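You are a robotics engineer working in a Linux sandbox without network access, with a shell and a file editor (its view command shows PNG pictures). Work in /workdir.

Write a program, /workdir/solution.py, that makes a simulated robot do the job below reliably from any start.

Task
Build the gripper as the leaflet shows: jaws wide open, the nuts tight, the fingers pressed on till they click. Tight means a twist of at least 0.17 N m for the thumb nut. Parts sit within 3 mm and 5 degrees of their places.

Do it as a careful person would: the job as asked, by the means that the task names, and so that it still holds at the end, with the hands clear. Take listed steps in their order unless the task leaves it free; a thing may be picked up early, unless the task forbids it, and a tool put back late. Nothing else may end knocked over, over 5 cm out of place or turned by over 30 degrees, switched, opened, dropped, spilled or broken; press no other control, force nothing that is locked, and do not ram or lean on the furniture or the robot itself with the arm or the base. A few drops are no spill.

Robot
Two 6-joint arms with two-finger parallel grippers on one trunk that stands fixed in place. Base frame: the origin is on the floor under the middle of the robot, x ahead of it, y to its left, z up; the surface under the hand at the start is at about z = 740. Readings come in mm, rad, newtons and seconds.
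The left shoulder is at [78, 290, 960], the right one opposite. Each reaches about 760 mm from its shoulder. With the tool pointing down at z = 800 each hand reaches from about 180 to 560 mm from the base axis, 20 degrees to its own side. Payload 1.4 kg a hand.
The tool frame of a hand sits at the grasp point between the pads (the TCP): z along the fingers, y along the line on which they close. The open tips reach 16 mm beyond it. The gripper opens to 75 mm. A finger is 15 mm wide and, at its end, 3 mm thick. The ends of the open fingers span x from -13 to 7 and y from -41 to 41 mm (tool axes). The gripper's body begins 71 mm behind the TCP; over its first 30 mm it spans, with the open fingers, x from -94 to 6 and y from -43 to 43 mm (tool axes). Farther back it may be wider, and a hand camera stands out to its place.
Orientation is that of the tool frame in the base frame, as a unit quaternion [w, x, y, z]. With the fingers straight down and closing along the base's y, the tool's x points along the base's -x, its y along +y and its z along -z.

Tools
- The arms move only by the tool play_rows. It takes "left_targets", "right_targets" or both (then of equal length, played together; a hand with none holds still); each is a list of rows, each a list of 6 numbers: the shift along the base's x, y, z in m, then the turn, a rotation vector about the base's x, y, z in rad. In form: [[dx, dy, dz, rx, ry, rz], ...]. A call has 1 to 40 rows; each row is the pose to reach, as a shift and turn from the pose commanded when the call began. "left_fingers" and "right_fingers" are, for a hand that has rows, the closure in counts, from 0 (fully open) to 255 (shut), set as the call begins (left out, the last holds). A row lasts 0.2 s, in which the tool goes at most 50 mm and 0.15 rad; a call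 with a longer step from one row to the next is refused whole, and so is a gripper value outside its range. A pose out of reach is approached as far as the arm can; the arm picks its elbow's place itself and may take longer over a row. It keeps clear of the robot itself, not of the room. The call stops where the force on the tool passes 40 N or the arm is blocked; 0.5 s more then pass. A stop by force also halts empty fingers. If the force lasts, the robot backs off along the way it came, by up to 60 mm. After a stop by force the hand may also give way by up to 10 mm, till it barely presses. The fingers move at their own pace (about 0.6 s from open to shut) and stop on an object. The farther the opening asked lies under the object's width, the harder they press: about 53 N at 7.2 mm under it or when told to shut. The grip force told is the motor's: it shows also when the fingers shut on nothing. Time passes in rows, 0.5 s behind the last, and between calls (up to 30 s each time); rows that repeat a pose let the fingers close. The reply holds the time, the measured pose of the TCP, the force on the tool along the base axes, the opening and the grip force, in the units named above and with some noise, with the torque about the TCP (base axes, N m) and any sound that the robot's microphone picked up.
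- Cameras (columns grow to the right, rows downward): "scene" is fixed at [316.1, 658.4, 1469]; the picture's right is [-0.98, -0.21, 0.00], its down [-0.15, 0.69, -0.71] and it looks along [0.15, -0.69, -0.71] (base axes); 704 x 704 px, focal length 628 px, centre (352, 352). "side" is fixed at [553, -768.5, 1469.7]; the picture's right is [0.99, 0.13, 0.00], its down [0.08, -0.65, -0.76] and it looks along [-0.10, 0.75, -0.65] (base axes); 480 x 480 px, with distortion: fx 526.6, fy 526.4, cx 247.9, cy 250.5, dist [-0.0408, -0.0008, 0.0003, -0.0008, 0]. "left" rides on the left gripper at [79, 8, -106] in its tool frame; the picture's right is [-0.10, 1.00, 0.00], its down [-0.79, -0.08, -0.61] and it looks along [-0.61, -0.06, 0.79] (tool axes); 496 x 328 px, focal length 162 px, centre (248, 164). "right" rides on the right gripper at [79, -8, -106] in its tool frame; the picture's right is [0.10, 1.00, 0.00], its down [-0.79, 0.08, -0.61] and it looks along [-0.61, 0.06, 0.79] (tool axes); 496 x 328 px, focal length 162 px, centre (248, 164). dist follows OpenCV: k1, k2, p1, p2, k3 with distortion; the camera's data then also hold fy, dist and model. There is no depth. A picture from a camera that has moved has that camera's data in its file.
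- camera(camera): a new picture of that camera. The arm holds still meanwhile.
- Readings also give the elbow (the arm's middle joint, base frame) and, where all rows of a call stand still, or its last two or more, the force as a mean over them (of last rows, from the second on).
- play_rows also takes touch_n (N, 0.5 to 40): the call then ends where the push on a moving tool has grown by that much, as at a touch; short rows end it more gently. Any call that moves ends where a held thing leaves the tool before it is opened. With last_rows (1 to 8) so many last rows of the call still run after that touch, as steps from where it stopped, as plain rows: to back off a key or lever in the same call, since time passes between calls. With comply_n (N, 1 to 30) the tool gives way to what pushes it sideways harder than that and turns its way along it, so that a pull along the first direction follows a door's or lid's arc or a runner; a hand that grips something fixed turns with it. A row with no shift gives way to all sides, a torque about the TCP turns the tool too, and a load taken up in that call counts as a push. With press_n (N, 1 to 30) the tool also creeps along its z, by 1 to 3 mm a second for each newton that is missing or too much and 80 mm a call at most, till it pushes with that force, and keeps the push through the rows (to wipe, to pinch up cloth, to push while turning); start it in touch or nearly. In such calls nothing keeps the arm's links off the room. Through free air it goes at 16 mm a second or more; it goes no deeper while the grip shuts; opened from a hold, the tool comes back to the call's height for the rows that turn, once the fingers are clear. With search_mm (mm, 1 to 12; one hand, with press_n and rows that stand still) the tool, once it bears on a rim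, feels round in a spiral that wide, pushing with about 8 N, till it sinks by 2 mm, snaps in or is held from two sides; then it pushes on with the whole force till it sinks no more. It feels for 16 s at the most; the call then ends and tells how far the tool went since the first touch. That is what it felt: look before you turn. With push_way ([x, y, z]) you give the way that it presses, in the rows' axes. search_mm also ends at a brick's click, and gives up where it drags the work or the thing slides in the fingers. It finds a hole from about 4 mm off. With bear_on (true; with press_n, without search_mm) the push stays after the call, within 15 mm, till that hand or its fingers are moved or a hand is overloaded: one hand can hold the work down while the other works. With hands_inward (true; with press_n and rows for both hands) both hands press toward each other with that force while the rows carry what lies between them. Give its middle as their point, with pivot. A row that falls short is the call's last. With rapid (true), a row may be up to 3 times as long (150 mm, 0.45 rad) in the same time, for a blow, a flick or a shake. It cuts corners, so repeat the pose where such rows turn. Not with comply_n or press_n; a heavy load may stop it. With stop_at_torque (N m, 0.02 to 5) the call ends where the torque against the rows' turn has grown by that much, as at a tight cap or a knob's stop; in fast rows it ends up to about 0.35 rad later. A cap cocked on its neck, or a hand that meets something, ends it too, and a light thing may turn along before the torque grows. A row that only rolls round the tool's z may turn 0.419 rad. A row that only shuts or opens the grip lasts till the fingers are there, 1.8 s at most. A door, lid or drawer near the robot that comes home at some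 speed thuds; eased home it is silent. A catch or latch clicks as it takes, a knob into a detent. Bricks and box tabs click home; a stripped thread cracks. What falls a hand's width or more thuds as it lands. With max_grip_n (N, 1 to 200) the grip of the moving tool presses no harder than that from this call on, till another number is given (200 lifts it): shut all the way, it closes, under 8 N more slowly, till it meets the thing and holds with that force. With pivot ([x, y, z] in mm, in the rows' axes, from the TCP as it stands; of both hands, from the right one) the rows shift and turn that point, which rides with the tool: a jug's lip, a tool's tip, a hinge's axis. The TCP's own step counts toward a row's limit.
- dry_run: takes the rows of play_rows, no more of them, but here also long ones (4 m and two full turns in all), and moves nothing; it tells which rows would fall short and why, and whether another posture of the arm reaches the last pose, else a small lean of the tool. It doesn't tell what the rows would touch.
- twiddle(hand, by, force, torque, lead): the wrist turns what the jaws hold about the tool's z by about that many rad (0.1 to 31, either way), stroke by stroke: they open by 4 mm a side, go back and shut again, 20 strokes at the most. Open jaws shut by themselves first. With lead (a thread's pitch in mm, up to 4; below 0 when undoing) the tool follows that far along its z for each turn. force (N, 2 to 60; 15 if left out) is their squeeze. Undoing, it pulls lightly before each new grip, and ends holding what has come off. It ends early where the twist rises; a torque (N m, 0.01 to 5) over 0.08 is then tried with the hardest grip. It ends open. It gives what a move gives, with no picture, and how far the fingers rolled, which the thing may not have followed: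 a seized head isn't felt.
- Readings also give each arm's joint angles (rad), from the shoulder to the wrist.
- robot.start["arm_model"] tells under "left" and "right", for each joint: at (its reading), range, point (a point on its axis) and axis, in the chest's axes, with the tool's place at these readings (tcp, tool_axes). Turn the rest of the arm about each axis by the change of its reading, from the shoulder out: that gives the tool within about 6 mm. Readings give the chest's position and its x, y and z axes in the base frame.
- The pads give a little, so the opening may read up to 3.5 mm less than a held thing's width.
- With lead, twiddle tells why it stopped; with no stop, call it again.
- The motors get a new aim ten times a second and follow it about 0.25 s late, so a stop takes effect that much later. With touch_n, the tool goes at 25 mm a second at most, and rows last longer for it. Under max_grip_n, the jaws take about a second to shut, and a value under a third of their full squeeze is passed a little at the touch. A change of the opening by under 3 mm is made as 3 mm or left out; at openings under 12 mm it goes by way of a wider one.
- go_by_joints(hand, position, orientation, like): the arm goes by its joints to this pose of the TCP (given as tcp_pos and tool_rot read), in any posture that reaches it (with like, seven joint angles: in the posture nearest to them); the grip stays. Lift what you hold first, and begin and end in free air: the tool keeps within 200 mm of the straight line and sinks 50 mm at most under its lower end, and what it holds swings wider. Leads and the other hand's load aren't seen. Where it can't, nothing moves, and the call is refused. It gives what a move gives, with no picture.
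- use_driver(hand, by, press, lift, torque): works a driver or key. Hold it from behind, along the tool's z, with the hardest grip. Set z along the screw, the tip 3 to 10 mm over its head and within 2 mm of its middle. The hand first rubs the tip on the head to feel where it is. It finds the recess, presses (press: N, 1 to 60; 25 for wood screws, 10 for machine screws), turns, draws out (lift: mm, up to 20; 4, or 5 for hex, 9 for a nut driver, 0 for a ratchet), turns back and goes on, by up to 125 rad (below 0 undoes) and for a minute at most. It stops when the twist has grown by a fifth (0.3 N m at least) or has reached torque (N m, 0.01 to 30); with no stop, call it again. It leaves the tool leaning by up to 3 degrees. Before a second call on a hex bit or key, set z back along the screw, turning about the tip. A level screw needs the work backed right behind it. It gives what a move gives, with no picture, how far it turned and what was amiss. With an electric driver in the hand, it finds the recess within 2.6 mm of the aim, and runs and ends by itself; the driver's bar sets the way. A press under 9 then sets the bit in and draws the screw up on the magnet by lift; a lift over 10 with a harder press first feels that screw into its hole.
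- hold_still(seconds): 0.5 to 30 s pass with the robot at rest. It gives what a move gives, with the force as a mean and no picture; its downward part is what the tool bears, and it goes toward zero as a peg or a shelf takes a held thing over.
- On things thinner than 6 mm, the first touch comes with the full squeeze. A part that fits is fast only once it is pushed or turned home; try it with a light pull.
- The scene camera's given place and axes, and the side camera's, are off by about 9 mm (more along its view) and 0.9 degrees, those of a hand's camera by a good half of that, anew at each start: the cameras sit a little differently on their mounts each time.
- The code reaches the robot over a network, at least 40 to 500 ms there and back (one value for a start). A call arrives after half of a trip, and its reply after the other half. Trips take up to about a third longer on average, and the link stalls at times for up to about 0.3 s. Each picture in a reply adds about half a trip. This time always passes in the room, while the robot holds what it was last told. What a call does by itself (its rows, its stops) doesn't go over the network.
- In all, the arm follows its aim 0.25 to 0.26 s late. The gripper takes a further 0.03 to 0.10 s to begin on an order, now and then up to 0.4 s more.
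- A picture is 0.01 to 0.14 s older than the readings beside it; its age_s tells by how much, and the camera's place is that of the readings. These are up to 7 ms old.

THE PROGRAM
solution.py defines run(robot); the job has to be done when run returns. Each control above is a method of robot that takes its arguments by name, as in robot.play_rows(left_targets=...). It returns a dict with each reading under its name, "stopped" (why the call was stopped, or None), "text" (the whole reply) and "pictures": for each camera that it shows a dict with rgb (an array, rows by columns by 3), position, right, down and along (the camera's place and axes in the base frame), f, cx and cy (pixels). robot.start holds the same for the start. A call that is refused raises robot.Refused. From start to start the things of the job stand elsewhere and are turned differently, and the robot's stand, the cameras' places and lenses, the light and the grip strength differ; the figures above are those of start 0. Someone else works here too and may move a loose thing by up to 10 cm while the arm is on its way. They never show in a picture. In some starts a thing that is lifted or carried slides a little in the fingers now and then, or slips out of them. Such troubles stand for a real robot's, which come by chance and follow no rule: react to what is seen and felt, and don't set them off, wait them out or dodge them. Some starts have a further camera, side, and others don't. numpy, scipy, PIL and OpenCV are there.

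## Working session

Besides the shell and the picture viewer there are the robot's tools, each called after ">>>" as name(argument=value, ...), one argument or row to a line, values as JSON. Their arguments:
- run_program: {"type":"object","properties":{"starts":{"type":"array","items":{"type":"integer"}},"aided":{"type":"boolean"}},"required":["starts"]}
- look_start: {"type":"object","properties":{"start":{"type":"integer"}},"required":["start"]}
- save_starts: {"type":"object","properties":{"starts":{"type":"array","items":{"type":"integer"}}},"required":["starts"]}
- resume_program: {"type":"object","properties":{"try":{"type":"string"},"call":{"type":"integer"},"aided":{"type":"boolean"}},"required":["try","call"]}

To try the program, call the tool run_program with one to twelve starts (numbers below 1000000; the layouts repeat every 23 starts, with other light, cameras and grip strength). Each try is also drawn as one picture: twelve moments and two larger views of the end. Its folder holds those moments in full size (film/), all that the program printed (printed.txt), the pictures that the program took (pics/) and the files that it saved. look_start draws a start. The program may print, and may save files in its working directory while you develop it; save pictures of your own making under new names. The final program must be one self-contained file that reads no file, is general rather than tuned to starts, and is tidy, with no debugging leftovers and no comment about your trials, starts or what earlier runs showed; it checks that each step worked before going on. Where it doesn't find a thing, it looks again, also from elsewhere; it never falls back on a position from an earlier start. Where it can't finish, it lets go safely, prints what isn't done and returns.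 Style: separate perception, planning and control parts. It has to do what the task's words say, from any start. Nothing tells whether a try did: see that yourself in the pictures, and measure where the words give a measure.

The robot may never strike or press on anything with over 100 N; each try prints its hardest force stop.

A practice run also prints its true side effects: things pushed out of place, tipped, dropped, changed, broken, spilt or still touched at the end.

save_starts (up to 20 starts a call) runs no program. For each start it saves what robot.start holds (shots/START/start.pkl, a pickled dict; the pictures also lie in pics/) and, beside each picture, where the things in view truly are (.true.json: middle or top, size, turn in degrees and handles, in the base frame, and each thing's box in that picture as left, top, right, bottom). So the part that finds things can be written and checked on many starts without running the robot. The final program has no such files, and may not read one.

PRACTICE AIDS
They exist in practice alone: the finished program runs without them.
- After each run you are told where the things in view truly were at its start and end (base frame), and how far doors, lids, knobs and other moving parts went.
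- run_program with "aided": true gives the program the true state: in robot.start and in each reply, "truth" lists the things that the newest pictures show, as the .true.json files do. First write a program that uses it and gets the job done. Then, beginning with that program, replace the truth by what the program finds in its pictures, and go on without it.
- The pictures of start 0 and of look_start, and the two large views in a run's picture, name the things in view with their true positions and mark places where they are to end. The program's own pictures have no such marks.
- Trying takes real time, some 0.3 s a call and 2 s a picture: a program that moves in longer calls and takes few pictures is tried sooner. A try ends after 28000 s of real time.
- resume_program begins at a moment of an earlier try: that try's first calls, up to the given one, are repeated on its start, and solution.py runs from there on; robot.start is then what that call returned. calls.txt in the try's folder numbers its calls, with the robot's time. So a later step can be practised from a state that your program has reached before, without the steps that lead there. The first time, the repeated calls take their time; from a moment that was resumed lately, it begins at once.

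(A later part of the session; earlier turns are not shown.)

```bash
cd /workdir && cat src/50_world.py
```

```text
# ======================================================================================
# Perception, part 3: what is known of the table, and how far off the arms' readings are.
# ======================================================================================

ARM_ERRORS = np.r_[np.array([15, 15, 15, 40, 40, 40]) / 1000, 3, 3, 3, np.ones(3) * 1.5 * DEG]
ARM_NOISE = np.r_[np.array([1.2, 1.2, 1.2, 2, 2, 2]) / 1000, 0.25, 0.25, 0.25, np.ones(3) * 0.1 * DEG]


def fit_mount(arm):
    """Find the true place of a hand's camera from its view of the hand's own jaws."""
    data = arm.robot.camera(camera=arm.name)["pictures"][arm.name]
    picture, bodies = Picture(data, arm.mount), hand_bodies(arm.side, arm.opening)
    axes = np.eye(6)
    axes[:3, :3], axes[:3, 3:] = arm.mount[:3, :3], np.cross(np.eye(3), arm.mount[:3, 3])
    prior = axes @ spread((3, 3, 6), 0.35) @ axes.T
    tries = [fit_pose(picture, bodies, pose(arm.mount[:3, 2] * depth), prior, search=16, reaches=(8, 5, 3)) for depth in range(-12, 13, 6)]
    fit = fit_pose(picture, bodies, max(tries, key=lambda fit: fit.agreement).pose, prior, reaches=(3, 3))
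    log("mount", arm.name, fit.agreement, untwist(fit.pose) * (1, 1, 1, 57, 57, 57))
    return inverse(fit.pose) @ arm.mount


class Calibration:
    """A Kalman filter over the palm's place on the table (x, y, turn) and the errors of both arms."""

    def __init__(self, arms):
        self.slices = {arm: slice(3 + 12 * i, 15 + 12 * i) for i, arm in enumerate(arms)}
        self.state = np.zeros(3 + 12 * len(arms))
        self.covariance = np.diag(np.r_[np.zeros(3), np.tile(ARM_ERRORS, len(arms))] ** 2)

    def palm(self, state=None):
        x, y, turn = (self.state if state is None else state)[:3]
        return pose((x, y, TABLE_Z), rot_z(turn))

    def move_palm(self, frame):
        """Take the palm to be at about this pose, with no trust in it."""
        self.state[:3] = *frame[:2, 3], heading(frame[:, 0])
        self.covariance[:3], self.covariance[:, :3] = 0, 0
        self.unsettle(40)

    def unsettle(self, shift):
        """The palm may have been pushed by about so many mm."""
        self.covariance[:3, :3] += np.diag([shift, shift, shift / 80]) ** 2

    def update(self, arm, seen, covariance):
        """Take in the palm's pose in the frame of the arm's camera."""
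        def miss(state):
            return untwist(inverse(arm.tool(state[self.slices[arm]]) @ arm.mount @ seen) @ self.palm(state))

        state = self.state
        for _ in range(2):
            now = miss(state)
            slope = np.array([miss(state + step) - now for step in 1e-4 * np.eye(len(state))]).T / 1e-4
            wobble = slope[:, self.slices[arm]] * ARM_NOISE
            total = slope @ self.covariance @ slope.T + wobble @ wobble.T + 4 * covariance
            gain = self.covariance @ slope.T @ np.linalg.inv(total)
            news = now + slope @ (self.state - state)
            state = self.state - gain @ news
        surprise = news @ np.linalg.solve(total, news)
        if surprise < 40:
            self.state, self.covariance = state, self.covariance - gain @ slope @ self.covariance
            for each, part in self.slices.items():
                each.errors = state[part]
        return surprise


class Part:
    """A part of the kit. Its pose is in the base frame while it is loose, and in the palm's once it is fitted."""

    def __init__(self, kind, frame, perched=False):
        self.kind, self.pose, self.shape = kind, frame, SHAPES[kind]
        self.perched = perched  # it lies on or against something
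        self.missed = False  # the last look or grip at its place did not find it
        self.fast = kind not in ("nut", "finger", "pad")  # once fitted, it needs no more pressing or turning
        self.efforts = self.trials = 0  # strokes or pushes that it has had at its place, and attempts to tighten it

    def middle(self):
        return apply(self.pose, self.shape.middle)

    def overlaps(self, other):
        core = self.shape.middle + (self.shape.high - self.shape.low) * np.array(list(itertools.product((-0.3, 0, 0.3), repeat=3)))
        local = apply(inverse(other.pose) @ self.pose, core)
        return ((local > other.shape.low) & (local < other.shape.high)).all(1).mean() > 0.25

    def rest(self):
        """The index of the way in which it lies, and the turn of its own frame with which it lies so."""
        def unlike(index, turn):
            lying = RESTS[self.kind][index][0]
            tilt = norm((self.pose @ turn)[2, :3] - lying[2, :3])
            return round(tilt + abs(apply(lying, self.shape.middle)[2] - self.middle()[2]) / 100, 3)

        return min(itertools.product(range(len(RESTS[self.kind])), SYMMETRIES[self.kind]), key=lambda pair: unlike(*pair))

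    def lay(self, frame):
        """Take it to lie on the table as near to this pose as it can."""
        self.pose, self.perched = frame, False
        index, turn = self.rest()
        lying = RESTS[self.kind][index][0] @ inverse(turn)
        self.pose = pose((*self.middle()[:2], 0), rot_z(heading((frame @ inverse(lying))[:, 0]))) @ lying
        return self


class World:
    def __init__(self, arms):
        self.calibration = Calibration(arms)
        self.loose, self.fitted, self.stand, self.leaflet = [], [], None, None
        self.missing = {}  # for each kind of which a part has to be looked for: where it was last
        self.strayed = set()  # kinds of which a part has fallen, so that it may lie any way up
        self.phantoms = []  # poses at which a perched part was found and then not confirmed

    @property
    def palm(self):
        return self.calibration.palm()

    def on_palm(self, kind):
        return [part for part in self.fitted if part.kind == kind]

    def assembly(self, kinds=tuple(SHAPES)):
        return [(PALM, np.eye(4))] + [(part.shape, part.pose) for part in self.fitted if part.kind in kinds]

    def bodies(self, *without):
        palm = self.palm
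        built = [(PALM, palm)] + [(part.shape, palm @ part.pose) for part in self.fitted if part not in without]
        loose = [(part.shape, part.pose) for part in self.loose if part not in without]
        return built * all(part.kind != "palm" for part in without) + loose + [(STAND, self.stand)] * (self.stand is not None)

    def terrain(self, *without, reserved=()):
        return Terrain(self.bodies(*without) + list(reserved) + [(LEAFLET, self.leaflet)] * (self.leaflet is not None))

    def open_places(self, kind):
        """The places for a kind of part, in the palm's frame, that are still empty."""
        if kind in BEARERS:
            bearer, offset = BEARERS[kind]
            places = [part.pose @ offset for part in self.on_palm(bearer)]
        else:
            places = PLACES[kind]
        return [place for place in places if all(gap(part.pose, place) > 20 for part in self.on_palm(kind))]

    def see_palm(self, arm, picture, others=()):
        """The palm's pose as this picture shows it, or None. It also refines the calibration."""
        def hidden_by(frame, firm):
            return list(others) + [(part.shape, frame @ part.pose) for part in self.fitted if part.kind not in firm]

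        palm, firm = self.palm, ("wheel", "keeper")
        fit = fit_pose(picture, self.assembly(firm), palm, spread(3, 1), hidden_by(palm, firm), search=10, reaches=(5, 3, 2), tries=2)
        if not fit.good(0.72, 50):
            found = find_palm(picture, self.assembly(), others, near=palm).pose
            fit = max(fit, fit_pose(picture, self.assembly(firm), found, spread(3, 1), hidden_by(found, firm)), key=lambda fit: fit.agreement)
        if not fit.good(0.55 if gap(fit.pose, palm) < 6 else 0.62, 50):
            return None
        fit = fit_pose(picture, self.assembly(firm[:1]), fit.pose, spread(1.5, 0.7), hidden_by(fit.pose, firm[:1]), reaches=(2, 2))
        seen = inverse(picture.camera) @ fit.pose
        if self.calibration.update(arm, seen, fit.covariance) >= 40:
            self.calibration.move_palm(fit.pose)
            self.calibration.update(arm, seen, fit.covariance)
        picture.camera, picture.hand = arm.tool() @ arm.mount, hand_bodies(arm.side, arm.opening, arm.tool())
        log("palm", arm.name, round(fit.agreement, 2), fit.samples, untwist(inverse(self.palm) @ picture.camera @ seen) * (1, 1, 1, 57, 57, 57))
        return picture.camera @ seen

    def lay(self, part, frame):
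        """Take a loose part to lie near this pose: on the table or, if it is a keeper, on the stand's rails."""
        part.lay(frame)
        if part.kind == "keeper" and self.stand is not None:
            local = inverse(self.stand) @ part.pose
            if abs(local[0, 3]) < 18 and abs(local[1, 3]) < 48 and abs(wrap(heading(local[:, 0]), HALF)) < 0.4:
                part.pose[2, 3] = TABLE_Z + STAND_HEIGHT
        return part

    def see_lying(self, picture, part, others):
        """Fit a loose part near its known place; None unless it is there."""
        index, _ = part.rest()
        scale = picture.f / max(apply(inverse(picture.camera), part.middle())[2], 1)
        others = self.bodies(part) + list(others)
        if scale < (0.7 if part.perched else 1 / COARSEST) or look_at(picture, part.shape, part.pose, others)[0] < 0.5:
            return None
        doubt = on_table(part.pose, 10, 5 if part.kind == "keeper" else 2, 0.5, 8 if RESTS[part.kind][index][1] else 0.01)
        if part.perched:
            doubt = on_table(part.pose, 6, 5, 8, 8)
        fit = fit_pose(picture, [(part.shape, np.eye(4))], part.pose, doubt, others, search=min(24, 22 * scale), reaches=(6, 4, 2), tries=3)
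        for seed in rivals(part.kind, fit.pose, part.kind in self.strayed) * (not part.perched):
            rival = fit_pose(picture, [(part.shape, np.eye(4))], seed, on_table(seed, 6, 2, 0.5, 8), others, reaches=(4, 3, 2))
            fit = rival if rival.good(fit.agreement + 0.05 * (part.kind == "pad")) else fit
        likeness = look_at(picture, part.shape, fit.pose, others)[1]
        part.missed = not fit.good(0.6) or likeness < 0.3
        if part.missed:
            log("missed", part.kind, part.middle(), fit.agreement, fit.samples, likeness)
            if likeness < 0.15 and scale > 0.6:
                self.forget(part)
            return None
        if part.kind == "nut" and part.kind in self.strayed and index < 2 and not part.perched and scale > 0.75:
            fit = settle_way_up(picture, fit, others)
        if part.perched:
            part.pose = fit.pose
        else:
            self.lay(part, fit.pose)
        return fit

    def forget(self, part):
        if part in self.loose:
            self.loose.remove(part)
            self.phantoms += [part.pose] * part.perched

    def lose(self, part, place):
        """The part has fallen, or is not as it was thought to be."""
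        self.fitted, self.loose = ([each for each in parts if each is not part] for parts in (self.fitted, self.loose))
        self.missing[part.kind] = place
        self.strayed.add(part.kind)

    def known_bodies(self):
        return [body for body in self.bodies() if not any(part.missed and body[1] is part.pose for part in self.loose)]

    def known(self, kind):
        return sum(part.kind == kind and not part.missed for part in self.loose + self.fitted)

    def see_loose(self, picture, others=()):
        """Bring the loose parts up to date with a picture. Gives the fits of the known parts that it shows."""
        fits = {part: self.see_lying(picture, part, others) for part in list(self.loose)}
        habit = {kind: 0.03 if kind in self.strayed else 0.15 for kind in COUNTS}
        for kinds in ([kind for kind in COUNTS if kind != "pad"], ["pad"]):
            for kind, fit in find_parts(picture, self.known_bodies() + [(PALM_SURROUND, self.palm)] + list(others), kinds, habit):
                part = self.lay(Part(kind, fit.pose), fit.pose)
                self.add(part, [each for each in fits if fits[each]])
                fits[part] = fit
            self.merge_twins(fits)
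            self.place_stand()
        return fits

    def merge_twins(self, fits):
        """Two parts of a kind at one place are one part; the better fit stays."""
        ranked = sorted(self.loose, key=lambda part: -fits[part].agreement if fits.get(part) else 0)
        for better, worse in itertools.combinations(ranked, 2):
            if better.kind == worse.kind and better in self.loose and worse in self.loose and worse.overlaps(better):
                log("twin", worse.kind, worse.middle())
                self.loose.remove(worse)
                fits[worse] = None

    def see_perched(self, picture, kind):
        fit = find_perched(picture, self.known_bodies(), kind, self.phantoms[-3:])
        if fit:
            log("perched", kind, fit.agreement, fit.samples, fit.detail, fit.pose[2, :3])
            self.add(Part(kind, fit.pose, perched=True), [part for part in self.loose if not part.missed])

    def add(self, new, confirmed):
        """Take in a part that was found; it replaces one of its kind that cannot be where it was thought to be."""
        kin = [part for part in self.loose if part.kind == new.kind]
        complete = len(kin) + len(self.on_palm(new.kind)) >= COUNTS[new.kind]
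        doubtful = [part for part in kin if part not in confirmed and (gap(part.pose, new.pose) < 30 or complete and part.missed)]
        log("found", new.kind, new.rest()[0], new.middle(), len(doubtful))
        if doubtful:
            self.loose.remove(min(doubtful, key=lambda part: gap(part.pose, new.pose)))
        self.loose.append(new)

    def place_stand(self):
        """The stand is under the two keepers as long as they lie side by side."""
        keepers = [part for part in self.loose if part.kind == "keeper" and not part.perched]
        if len(keepers) == 2 and abs(gap(keepers[0].pose, keepers[1].pose) - 2 * STAND_OFFSET) < 6:
            across = keepers[1].middle() - keepers[0].middle()
            self.stand = pose((*(keepers[0].middle() + across / 2)[:2], TABLE_Z), rot_z(heading(across) + math.pi / 2))
            for keeper in keepers:
                keeper.pose[2, 3] = TABLE_Z + STAND_HEIGHT

    def see_fitted(self, picture, palm, part, others=(), slack=1.0, search=True):
        """Fit a part on the palm near its known place; the fit's pose is in the palm's frame."""
        doubt = {"pinion": spread(0.15 * slack, (0.1, 0.1, 8)), "rack": spread((3, 0.4 * slack, 0.2 * slack), (0.3, 0.2, 0.3)),
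                 "finger": spread((2, 0.7 * slack, 0.7 * slack), slack), "nut": spread((0.4, 0.4, 0.8 * slack), 0.4 * slack),
                 "pad": spread((0.8, 0.8, 1.3 * slack), 0.4 * slack)}.get(part.kind, spread(0.4 * slack, 0.4 * slack))
        others = [(PALM, palm)] + [(each.shape, palm @ each.pose) for each in self.fitted if each is not part] + list(others)
        fit = fit_pose(picture, [(part.shape, np.eye(4))], palm @ part.pose, doubt, others,
                       search={"rack": 14, "pad": 12}.get(part.kind, 0) * search, reaches=(4, 3, 2), tries=3)
        fit.share, fit.likeness = look_at(picture, part.shape, fit.pose, others)
        fit.pose = inverse(palm) @ fit.pose
        log("fitted", part.kind, fit.agreement, fit.samples, fit.share, fit.likeness, untwist(inverse(part.pose) @ fit.pose) * (1, 1, 1, 57, 57, 57))
        return fit

    def rack_of(self, part):
        """The rack with which a fitted part slides, or None."""
        side = part.pose[1, 3] if part.kind == "rack" else part.pose[0, 3] * (part.kind in BEARERS)
        return next((rack for rack in self.on_palm("rack") if rack.pose[1, 3] * side > 0), None)

    def slide_rack(self, rack, travel):
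        offset = np.array([np.sign(rack.pose[1, 3]) * travel - rack.pose[0, 3], 0, 0])
        for part in self.fitted:
            if self.rack_of(part) is rack:
                part.pose = shifted(part.pose, offset)

    def see_racks(self, picture, palm, others=()):
        """Find how far out the racks are. Where the keepers hide much of one, the other tells, for the pinion couples them."""
        seen = {}
        for rack in self.on_palm("rack"):
            group = [part for part in self.fitted if self.rack_of(part) is rack and part.fast and part.kind != "pad"]
            around = [(PALM, palm)] + [(part.shape, palm @ part.pose) for part in self.fitted if part not in group] + list(others)
            bodies = [(part.shape, np.eye(4) if part is rack else BEARERS["finger"][1]) for part in group]
            fit = fit_pose(picture, bodies, palm @ rack.pose, spread((3, 0.4, 0.2), (0.3, 0.2, 0.3)), around, search=14, reaches=(4, 3, 2), tries=3)
            travel = travel_of(inverse(palm) @ fit.pose)
            log("rack", fit.agreement, fit.samples, travel)
            if fit.good(0.5, 30) and travel < RACK_STOP + 1.5:
                seen[rack] = fit.agreement, travel
        for rack, (agreement, travel) in seen.items():
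            self.slide_rack(rack, travel)
        if seen and self.on_palm("keeper"):
            agreement, travel = max(seen.values())
            for rack in self.on_palm("rack"):
                if rack not in seen or abs(seen[rack][1] - travel) > 2:
                    self.slide_rack(rack, travel)


def travel_of(rack):
    """How far out a rack in the palm's frame is; the jaws are wide open at RACK_STOP."""
    return rack[0, 3] * np.sign(rack[1, 3])
```

```bash
cd /workdir && cat src/30_parts.py; cat src/40_vision.py
```

```text
# ======================================================================================
# The kit and the hand. A part's frame lies in the middle of its underside as assembled.
# ======================================================================================

DECK = 12.0
STUDS = [(-27.0, -46.25), (27.0, -46.25), (27.0, 46.25), (-27.0, 46.25)]
HALF_TURN = pose(rotation=rot_z(math.pi))
TOOTH_PITCH = 2.5 * math.pi
LEAFLET_WIDTH = 420.0


def make_palm():
    shape = Shape("dark", 2.0).box(-88, 88, -62, 62, 0, DECK, material="plate")
    shape.cylinder(0, 0, 4, DECK, DECK + 13.5, "steel")
    for frame in (np.eye(4), HALF_TURN):
        shape.box(24, 80, -12, 12, DECK, DECK + 4, frame=frame)
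        shape.box(65.8, 72, 16.25, 35.75, DECK, DECK + 7.1, frame=frame)
        shape.box(46, 54, 38.1, 60, DECK, DECK + 12, frame=frame)
        shape.box(-54, -46, 38.1, 60, DECK, DECK + 12, frame=frame)
    for x, y in STUDS:
        shape.cylinder(x, y, 5, DECK, DECK + 12, "steel").cylinder(x, y, 3, DECK + 12, 39.7, "steel")
    return shape.finish()


def make_pinion():
    shape = Shape("yellow").cylinder(0, 0, 12, 0, 12).hole(0, 0, 4.1, 12)
    tooth = [(11.7, -2.1), (15, -1.9), (17.5, -0.6), (17.5, 0.6), (15, 1.9), (11.7, 2.1)]
    for i in range(12):
        shape.prism(tooth, 0, 12, pose(rotation=rot_z(i * 30 * DEG)))
    return shape.finish()


def make_rack():
    shape = Shape("orange", 2.0).box(-56, 56, -12, 6.5, 0, 12)
    shape.box(-55, -37, -4.8, 4.8, 12, 20).box(-51.8, -40.2, -4.8, 4.8, 20, 34.8)
    for x in -34.2 + TOOTH_PITCH * np.arange(12):
        shape.prism([(x - 3.3, 6.5), (x + 3.3, 6.5), (x + 0.8, 12), (x - 0.8, 12)], 0, 12)
    return shape.finish()


def make_finger():
    shape = Shape("teal").box(-10, 10, -21, -4.1, 0, 19).box(-5.8, 5.8, 4, 20, 38.2, 61)
    upright = pose(rotation=np.array([[0, 0, 1], [1, 0, 0], [0, 1, 0]]))
    return shape.prism([(-4.1, 0), (21, 0), (21, 38.2), (2.9, 38.2), (-4.1, 19)], -10, 10, upright).finish()


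def make_jaw(side):
    """One finger of the robot's hand; its gripping face is the plane y = 0."""
    shape = Shape("gripper", 2.5)
    levels = [(15.6, -3.5, 2.7), (4, -14.8, 5), (-8.8, -23, 6.85), (-49.4, -50.7, 23.65), (-62.4, -60, 23.8)]
    rings = [[(6, 0, z), (6, side * thick, z), (back, side * thick, z), (back, 0, z)] for z, back, thick in levels]
    for lower, upper in zip(rings, rings[1:]):
        shape.loft(lower, upper)
    return shape.finish()


def make_leaflet():
    """The board leans back from its lower edge, which runs along y."""
    shape = Shape("steel", 500)
    for x in range(0, 150, 10):
        shape.box(x, 260, -LEAFLET_WIDTH / 2, LEAFLET_WIDTH / 2, 0, 1.75 * x + 10)
    return shape.finish()


PALM, LEAFLET = make_palm(), make_leaflet()
PALM_SURROUND = Shape("steel", 50).box(-96, 96, -70, 70, 0, 30).finish()
STAND = Shape("steel", 3).box(-42, -34, -46, 46, 0, 9).box(34, 42, -46, 46, 0, 9).box(-34, 34, -5, 5, 0, 4).finish()
SHAPES = {
    "palm": PALM,
    "wheel": Shape("green", 1.2).cylinder(0, 0, 10, 0.6, 11.3).hole(0, 0, 5.2, 11.3).finish(),
    "pinion": make_pinion(),
    "rack": make_rack(),
    "keeper": Shape("purple", 2.0).box(-54, 54, -15.5, 15.5, 0, 6).hole(27, 0, 3.1, 6).hole(-27, 0, 3.1, 6).finish(),
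    "nut": Shape("brass", 1.2).cylinder(0, 0, 12, 4.5, 13.9).cylinder(0, 0, 6.8, 0, 4.5).hole(0, 0, 3.1, 13.9).hole(0, 0, 3.3, 0).finish(),
    "finger": make_finger(),
    "pad": Shape("dark").box(-10, 10, -12, 12, 0, 27.5).finish(),
}
STAND_HEIGHT, STAND_OFFSET = 9.0, 30.5


def rest(kind, rotation, lift=0.0):
    """The pose of a part that lies on the table with its middle over the origin."""
    corners = SHAPES[kind].corners @ rotation.T
    middle = rotation @ SHAPES[kind].middle
    return pose((-middle[0], -middle[1], TABLE_Z + lift - min(0, corners[:, 2].min())), rotation)


UPRIGHT, ON_FRONT, ON_BACK = np.eye(3), rot_x(-math.pi / 2), rot_x(math.pi / 2)
ON_LEFT, ON_RIGHT, UPSIDE_DOWN = rot_y(-math.pi / 2), rot_y(math.pi / 2), rot_x(math.pi)
FULL, HALF = 2 * math.pi, math.pi

# The ways in which each part can lie, upright first, each with the turn about the vertical after which it looks the same (0: round).
RESTS = {
    "palm": [(rest("palm", UPRIGHT), HALF)],
    "wheel": [(rest("wheel", UPRIGHT), 0), (rest("wheel", ON_BACK), HALF)],
    "pinion": [(rest("pinion", UPRIGHT), 30 * DEG)],
    "rack": [(rest("rack", way), FULL) for way in (UPRIGHT, ON_BACK, ON_FRONT)],
    "keeper": [(rest("keeper", UPRIGHT), HALF), (rest("keeper", UPRIGHT, STAND_HEIGHT), HALF)],
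    "nut": [(rest("nut", UPRIGHT), 0), (rest("nut", UPSIDE_DOWN), 0), (rest("nut", ON_BACK), FULL)],
    "finger": [(rest("finger", way), FULL) for way in (UPRIGHT, ON_LEFT, ON_RIGHT, ON_FRONT)],
    "pad": [(rest("pad", way), HALF) for way in (UPRIGHT, ON_LEFT, ON_BACK, UPSIDE_DOWN)],
}
# The rests in which the kit is laid out, where that is not upright on the table.
USUAL_RESTS = {"keeper": (1,), "finger": (1, 2)}

# The leaflet's steps in their order, and the places of the parts: in the palm's frame, or in that of the part that bears them.
COUNTS = {"wheel": 4, "pinion": 1, "rack": 2, "keeper": 2, "nut": 4, "finger": 2, "pad": 2}
RACK_STOP = 9.8
RACK_PLACE = pose((RACK_STOP - 1.3, 24.5, DECK), HALF_TURN[:3, :3])
PLACES = {
    "wheel": [pose((x, y, DECK)) for x, y in STUDS],
    "pinion": [pose((0, 0, DECK), rot_z(2 * DEG))],
    "rack": [RACK_PLACE, HALF_TURN @ RACK_PLACE],
    "keeper": [pose((0, y, 24.7)) for _, y in STUDS[::2]],
    "nut": [pose((x, y, 30.7)) for x, y in STUDS],
}
BEARERS = {"finger": ("rack", pose((-46, 12.5, 20))), "pad": ("finger", pose((0, 12, 38.2)))}


def turns(count):
    return [pose(rotation=rot_z(2 * math.pi * i / count)) for i in range(count)]


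def flipped(kind):
    """The pose, in a part's frame, of the same part turned upside down."""
    return pose((0, 0, SHAPES[kind].high[2]), UPSIDE_DOWN)


# The turns in a part's own frame after which it is the same part.
SYMMETRIES = {kind: turns(count) for kind, count in dict(palm=2, wheel=24, pinion=12, rack=1, keeper=2, nut=24, finger=1, pad=2).items()}

JAWS = {side: make_jaw(side) for side in (1, -1)}
SLIDES = {side: Shape("gripper", 2.5).box(-30, 6, *sorted((23.8 * side, -34.8 * side)), -69.7, -63.1).finish() for side in (1, -1)}
HAND_BODY = Shape("steel").box(-94, -2, -60, 60, -125, -72).finish()


def hand_bodies(side, opening, tool=np.eye(4)):
    """The parts of a hand that its own camera sees; `side` is 1 for the left hand and -1 for the right."""
    jaws = [(JAWS[s], tool @ pose((0, s * opening / 2, 0))) for s in (1, -1)]
    return jaws + [(SLIDES[side], tool @ pose((0, side * opening / 2, 0))), (HAND_BODY, tool)]


# ======================================================================================
# Perception, part 1: pictures, and fitting a shape's edges to them.
# ======================================================================================

# For each coloured material: its hue, the hue's tolerance and the least saturation that tells it from table and plate.
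HUES = {"green": (115, 28, 0.16), "yellow": (43, 13, 0.22), "brass": (30, 26, 0.22), "orange": (16, 14, 0.22),
        "purple": (278, 28, 0.1), "teal": (172, 22, 0.2)}
# Blur makes things look smaller than they are, by about so many pixels all round.
EDGE_BIAS, EDGE_DOUBT = -0.33, 0.15
TABLE_TINT = np.array([0.93, 1.0, 1.04], np.float32)


def camera_pose(data):
    axes = np.array([data["right"], data["down"], data["along"]], float).T
    return pose(data["position"], Rotation.from_matrix(axes).as_matrix())


class Picture:
    """One image with the pose of its camera and a mask of the pixels that the robot's own hand leaves free."""

    def __init__(self, data, camera, arm=None):
        self.rgb = data["rgb"].astype(np.float32)
        self.f, self.centre = data["f"], np.array([data["cx"], data["cy"]]) - 0.5
        self.camera, self.arm = camera, arm
        self.free = np.ones(self.rgb.shape[:2], np.uint8)
        self.hand, self._maps = [], {}
        coarse = self.rgb[::4, ::4].reshape(-1, 3) + 1
        bluish = coarse[(coarse[:, 2] > 1.01 * coarse[:, 0]) & (coarse[:, 0] > 0.7 * coarse[:, 2])
                        & (coarse[:, 1] > coarse[:, 0]) & (coarse[:, 1] > 40)]
        table = np.median(bluish, axis=0) if len(bluish) > 200 else np.median(coarse) * TABLE_TINT
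        self.balance = (TABLE_TINT / table).astype(np.float32)

    def project(self, points):
        local = apply(inverse(self.camera), points)
        return self.centre + self.f * local[..., :2] / np.maximum(local[..., 2:], 1e-3)

    def rays(self, pixels):
        flat = (np.asarray(pixels, float) - self.centre) / self.f
        return np.concatenate([flat, np.ones(flat.shape[:-1] + (1,))], -1) @ self.camera[:3, :3].T

    def on_plane(self, pixels, z):
        rays, eye = self.rays(pixels), self.camera[:3, 3]
        return eye + rays * ((z - eye[2]) / np.minimum(rays[..., 2:], -1e-3))

    def usable(self, pixels, border=3):
        height, width = self.free.shape
        u, v = np.clip(pixels[..., 0], -1, width), np.clip(pixels[..., 1], -1, height)
        inside = (u >= border) & (u < width - 1 - border) & (v >= border) & (v < height - 1 - border)
        return inside & (self.free[np.rint(v * inside).astype(int), np.rint(u * inside).astype(int)] > 0)

    def likeness(self, material):
        """How much each pixel looks like the material, from 0 to 1."""
        if material not in self._maps:
            if "hsv" not in self._maps:
                self._maps["hsv"] = cv2.cvtColor(cv2.GaussianBlur(self.rgb, (0, 0), 0.5) * self.balance, cv2.COLOR_RGB2HSV)
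            hue, saturation, value = cv2.split(self._maps["hsv"])
            if material in HUES:
                middle, width, pale = HUES[material]
                away = np.abs((hue - middle + 180) % 360 - 180)
                found = ramp(away, 1.3 * width, 0.7 * width) * ramp(saturation, pale, 1.9 * pale) * ramp(saturation * value, 0.04, 0.1)
            elif material == "paper":
                found = ramp(value, 1.05, 1.35) * ramp(np.abs((hue + 150) % 360 - 180), 90, 60)
            elif material == "table":
                found = ramp(value, 1.5, 1.3) * ramp(value, 0.3, 0.45) * ramp(saturation, 0.32, 0.22)
            else:
                found = ramp(value, 0.62, 0.36) * ramp(saturation * value, 0.16, 0.09)
            self._maps[material] = found.astype(np.float32)
        return self._maps[material]


def lookup(image, pixels):
    """Bilinear samples of an image at an array of pixels (rows x columns x 2)."""
    return cv2.remap(image, pixels.astype(np.float32), None, cv2.INTER_LINEAR, borderMode=cv2.BORDER_REPLICATE)


class Outline:
    """The visible edge samples of some bodies in a picture. Normals point away from the body's own material."""

    def __init__(self, picture, bodies, others=(), creases=False):
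        eye, rows, index = picture.camera[:3, 3], [], []
        for number, (shape, frame) in enumerate(bodies):
            local = shape.outline(apply(inverse(frame), eye))
            rows.append(np.c_[apply(frame, local[:, :3]), local[:, 3:6] @ frame[:3, :3].T, local[:, 6]])
            index.append(np.c_[np.full(len(local), number), np.arange(len(local))])
        rows, index = np.concatenate(rows), np.concatenate(index)
        scene = list(bodies) + list(others) + picture.hand
        keep = picture.usable(picture.project(rows[:, :3])) & (rows[:, 6] != MATERIAL["steel"])
        rows, index = rows[keep], index[keep]
        keep = cast_rays(scene, eye, rows[:, :3] - eye, 0.15)[0] > 1
        rows, index = rows[keep], index[keep]
        pixels = picture.project(rows[:, :3])
        tangents = picture.project(rows[:, :3] + 0.1 * rows[:, 3:6]) - pixels
        stretch = norm(tangents, axis=1) + 1e-9
        normals = np.c_[tangents[:, 1], -tangents[:, 0]] / stretch[:, None]
        sides = np.concatenate([pixels - 0.9 * normals, pixels + 0.9 * normals])
        _, material, facing, _ = cast_rays(scene, eye, picture.rays(sides))
        material, facing = material.reshape(2, -1), facing.reshape(2, -1, 3)
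        own, rim = rows[:, 6].astype(int), rows[:, 6] < 0
        own[rim] = material[0, rim]
        inside = material == own
        normals[inside[1] & ~inside[0]] *= -1
        beyond = np.where(inside[0], material[1], material[0])
        contour = (inside[0] != inside[1]) & ~((own == MATERIAL["dark"]) & (beyond == MATERIAL["gripper"]))
        crease = inside.all(0) & (rim | ((facing[0] * facing[1]).sum(1) < 0.6)) & (own > MATERIAL["dark"])
        plate = own == MATERIAL["plate"]
        crease |= plate & ~rim & (contour | ((facing[0] * facing[1]).sum(1) < 0.6))
        contour &= ~plate
        keep = contour | (crease & creases)
        self.points, self.pixels, self.normals = rows[keep, :3], pixels[keep], normals[keep]
        self.material, self.contour, self.index = own[keep], contour[keep], index[keep]
        self.weight = np.minimum(1, 10 * stretch[keep])

    def __len__(self):
        return len(self.points)

    def _likeness(self, picture, pixels):
        result = np.zeros(pixels.shape[:2], np.float32)
        for material in np.unique(self.material):
            rows = self.material == material
            result[rows] = lookup(picture.likeness(MATERIALS[material]), pixels[rows])
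        return result

    def shade(self, picture):
        """For each sample: how dark it is on both sides, so that an edge might not show."""
        return lookup(picture.likeness("dark"), self.pixels[:, None] + np.array([-1.5, 1.5])[:, None] * self.normals[:, None]).min(1)

    def best_shifts(self, picture, motion, reach, count):
        """The shifts, at most `reach` pixels, after which the material lies just inside the outline and not outside it.

        `motion` tells how each sample moves with a shift (samples x 2 x 2)."""
        stride = 1.0 if reach < 6 else 1.5
        steps = np.arange(-int(reach / stride), int(reach / stride) + 1) * stride
        shifts = np.stack(np.meshgrid(steps, steps), -1).reshape(-1, 2)
        moved, normals = self.pixels[:, None] + (motion @ shifts.T).transpose(0, 2, 1), self.normals[:, None]
        contrast = self._likeness(picture, moved - 1.5 * normals) - self._likeness(picture, moved + 2 * normals)
        weight = self.weight * self.contour
        score = weight @ contrast / (weight.sum() + 1e-6) - 0.04 * (shifts ** 2).sum(1) / reach ** 2
        around = cv2.dilate(np.float32(score).reshape(len(steps), -1), np.ones((3, 3))).ravel()
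        peaks = np.flatnonzero((np.float32(score) >= around) & (score >= score.max() - 0.3 * abs(score.max())))
        return shifts[peaks[np.argsort(-score[peaks])[:count]]]

    def candidates(self, picture, reach):
        """Up to three edges along each sample's normal: their offsets in pixels and their credibility."""
        offsets = np.arange(-reach - 2, reach + 2.01, 0.5)
        line = self.pixels[:, None] + offsets[None, :, None] * self.normals[:, None]
        along = np.c_[-self.normals[:, 1], self.normals[:, 0]][:, None] * 0.7
        profile = (lookup(picture.rgb, line - along) + lookup(picture.rgb, line) + lookup(picture.rgb, line + along)) / 3
        profile = (profile[:, :-2] + 2 * profile[:, 1:-1] + profile[:, 2:]) / 4
        slope = norm(profile[:, 2:] - profile[:, :-2], axis=2)
        left, middle, right = slope[:, 1:-3], slope[:, 2:-2], slope[:, 3:-1]
        like, chroma = self._likeness(picture, line), np.ptp(profile * picture.balance, axis=2) + 0.01
        inner, outer = like[:, 1:-7], like[:, 7:-1]
        farther = self._likeness(picture, line[:, 7:-1] + 1.5 * self.normals[:, None])
        bare = np.minimum(outer, np.maximum(farther, chroma[:, 6:] / chroma[:, :-6]))
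        plain = (self.material <= MATERIAL["dark"])[:, None]
        level = profile.sum(2) + 15
        darker = ramp(level[:, 6:] / level[:, :-6], 1.15, 1.7) * (0.3 + 0.7 * inner)
        fitting = np.where(plain, darker, ramp(inner - bare, 0.1, 0.6))
        fitting = np.where(self.contour[:, None], fitting, 0.5 * np.maximum(inner, outer))
        # Glare and shade can hide the colours, so from close by any edge counts a little.
        floor = 0.35 if reach <= 3 else 0.1
        score = (floor + (1 - floor) * fitting) * ramp(middle, 5, 16) * ((middle >= left) & (middle > right))
        place = offsets[4:-4] + 0.25 * (left - right) / np.minimum(left - 2 * middle + right, -1e-6)
        order = np.argsort(-score, axis=1)[:, :3]
        return np.take_along_axis(place, order, 1), np.take_along_axis(score, order, 1)


def look_at(picture, shape, frame, others):
    """The share of a body that the picture can show, and how much that share looks like the body's material."""
    corners = apply(frame, shape.corners)
    if apply(inverse(picture.camera), corners)[:, 2].min() < 20:
        return 0.0, 0.0
    eye, pixels = picture.camera[:3, 3], picture.project(corners)
    grid = np.stack(np.meshgrid(*np.linspace(pixels.min(0), pixels.max(0), 24).T), -1).reshape(-1, 2)
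    grid = grid[cast_rays([(shape, frame)], eye, picture.rays(grid), 1.0)[3] == 0]
    seen = picture.usable(grid) & (cast_rays([(shape, frame)] + list(others) + picture.hand, eye, picture.rays(grid))[3] == 0)
    if not seen.any():
        return 0.0, 0.0
    return seen.mean(), lookup(picture.likeness(shape.material), grid[seen][None]).mean()


class Fit:
    """Result of `fit_pose`: the pose, its covariance in its own axes, and the shares of the contour and of the creases that agree."""

    def __init__(self, frame, covariance, agreement=0.0, samples=0, detail=0.0):
        self.pose, self.covariance, self.agreement, self.samples, self.detail = frame, covariance, agreement, samples, detail

    def good(self, agreement=0.6, samples=12):
        return self.agreement >= agreement and self.samples >= samples


def spread(shift, turn):
    """Covariance of a pose from standard deviations in mm and degrees."""
    return np.diag(np.r_[np.ones(3) * shift, np.ones(3) * np.asarray(turn) * DEG] ** 2)


def pixel_jacobian(picture, frame, points):
    """How the pixels of points that ride on `frame` move with a twist in the frame's axes (points x 2 x 6)."""
    to_camera = inverse(picture.camera) @ frame
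    local = apply(inverse(frame), points)
    seen = apply(to_camera, local)
    shift = picture.f / seen[:, 2, None, None] * (to_camera[:2, :3] - (seen[:, :2] / seen[:, 2:])[:, :, None] * to_camera[2, :3])
    return np.concatenate([shift, np.cross(local[:, None], shift)], 2)


def refine_pose(picture, bodies, frame, start, prior, others, reaches):
    for reach in reaches:
        outline = Outline(picture, [(shape, frame @ offset) for shape, offset in bodies], others, creases=reach <= 2)
        if len(outline) < 6:
            return Fit(start, np.linalg.inv(prior)[:6, :6])
        places, scores = outline.candidates(picture, reach)
        jacobian = np.c_[np.einsum("nij,ni->nj", pixel_jacobian(picture, frame, outline.points), outline.normals), outline.contour]
        drift, step, rows = np.r_[untwist(inverse(start) @ frame), -EDGE_BIAS], np.zeros(7), np.arange(len(outline))
        trust = 4.0 / (1 + len(outline) / 350)
        for width in np.r_[np.geomspace(0.7 * reach, 0.45, 7), 0.45]:
            misses = places - (jacobian @ step)[:, None]
            votes = scores / (1 + (misses / width) ** 2) ** 2
            best = votes.argmax(1)
            weight = votes[rows, best] * outline.weight * trust
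            information = prior + jacobian.T @ (jacobian * weight[:, None])
            step = np.linalg.solve(information, jacobian.T @ (weight * places[rows, best]) - prior @ drift)
        frame = frame @ twist(step[:6])
    agrees, contour = ((np.abs(misses) < 0.8) & (scores > 0.25)).any(1), outline.contour
    counts = np.where(agrees, 1, 1 - 0.7 * outline.shade(picture))
    agreement, detail = (agrees[rows].sum() / (counts[rows].sum() + 1e-6) for rows in (contour, ~contour))
    return Fit(frame, np.linalg.inv(information)[:6, :6], agreement, contour.sum(), detail)


def fit_pose(picture, bodies, frame, covariance, others=(), search=0.0, reaches=(4, 2), tries=1, blur=EDGE_DOUBT):
    """Move `frame`, on which the (shape, pose) `bodies` ride, until their edges lie on the picture's.

    With `search`, the fit starts from the `tries` best places within so many pixels."""
    prior, seeds = np.linalg.inv(block_diag(covariance, blur ** 2)), [frame]
    if search:
        outline = Outline(picture, [(shape, frame @ offset) for shape, offset in bodies], others)
        if len(outline) >= 6:
            jacobian = pixel_jacobian(picture, frame, outline.points)[..., :3]
            mean = jacobian.mean(0)
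            gain = covariance[:3, :3] @ mean.T @ np.linalg.inv(mean @ covariance[:3, :3] @ mean.T + 0.25 * np.eye(2))
            seeds = [frame @ pose(gain @ shift) for shift in outline.best_shifts(picture, jacobian @ gain, search, tries)]
    return max((refine_pose(picture, bodies, seed, frame, prior, others, reaches) for seed in seeds), key=lambda fit: fit.agreement)
```

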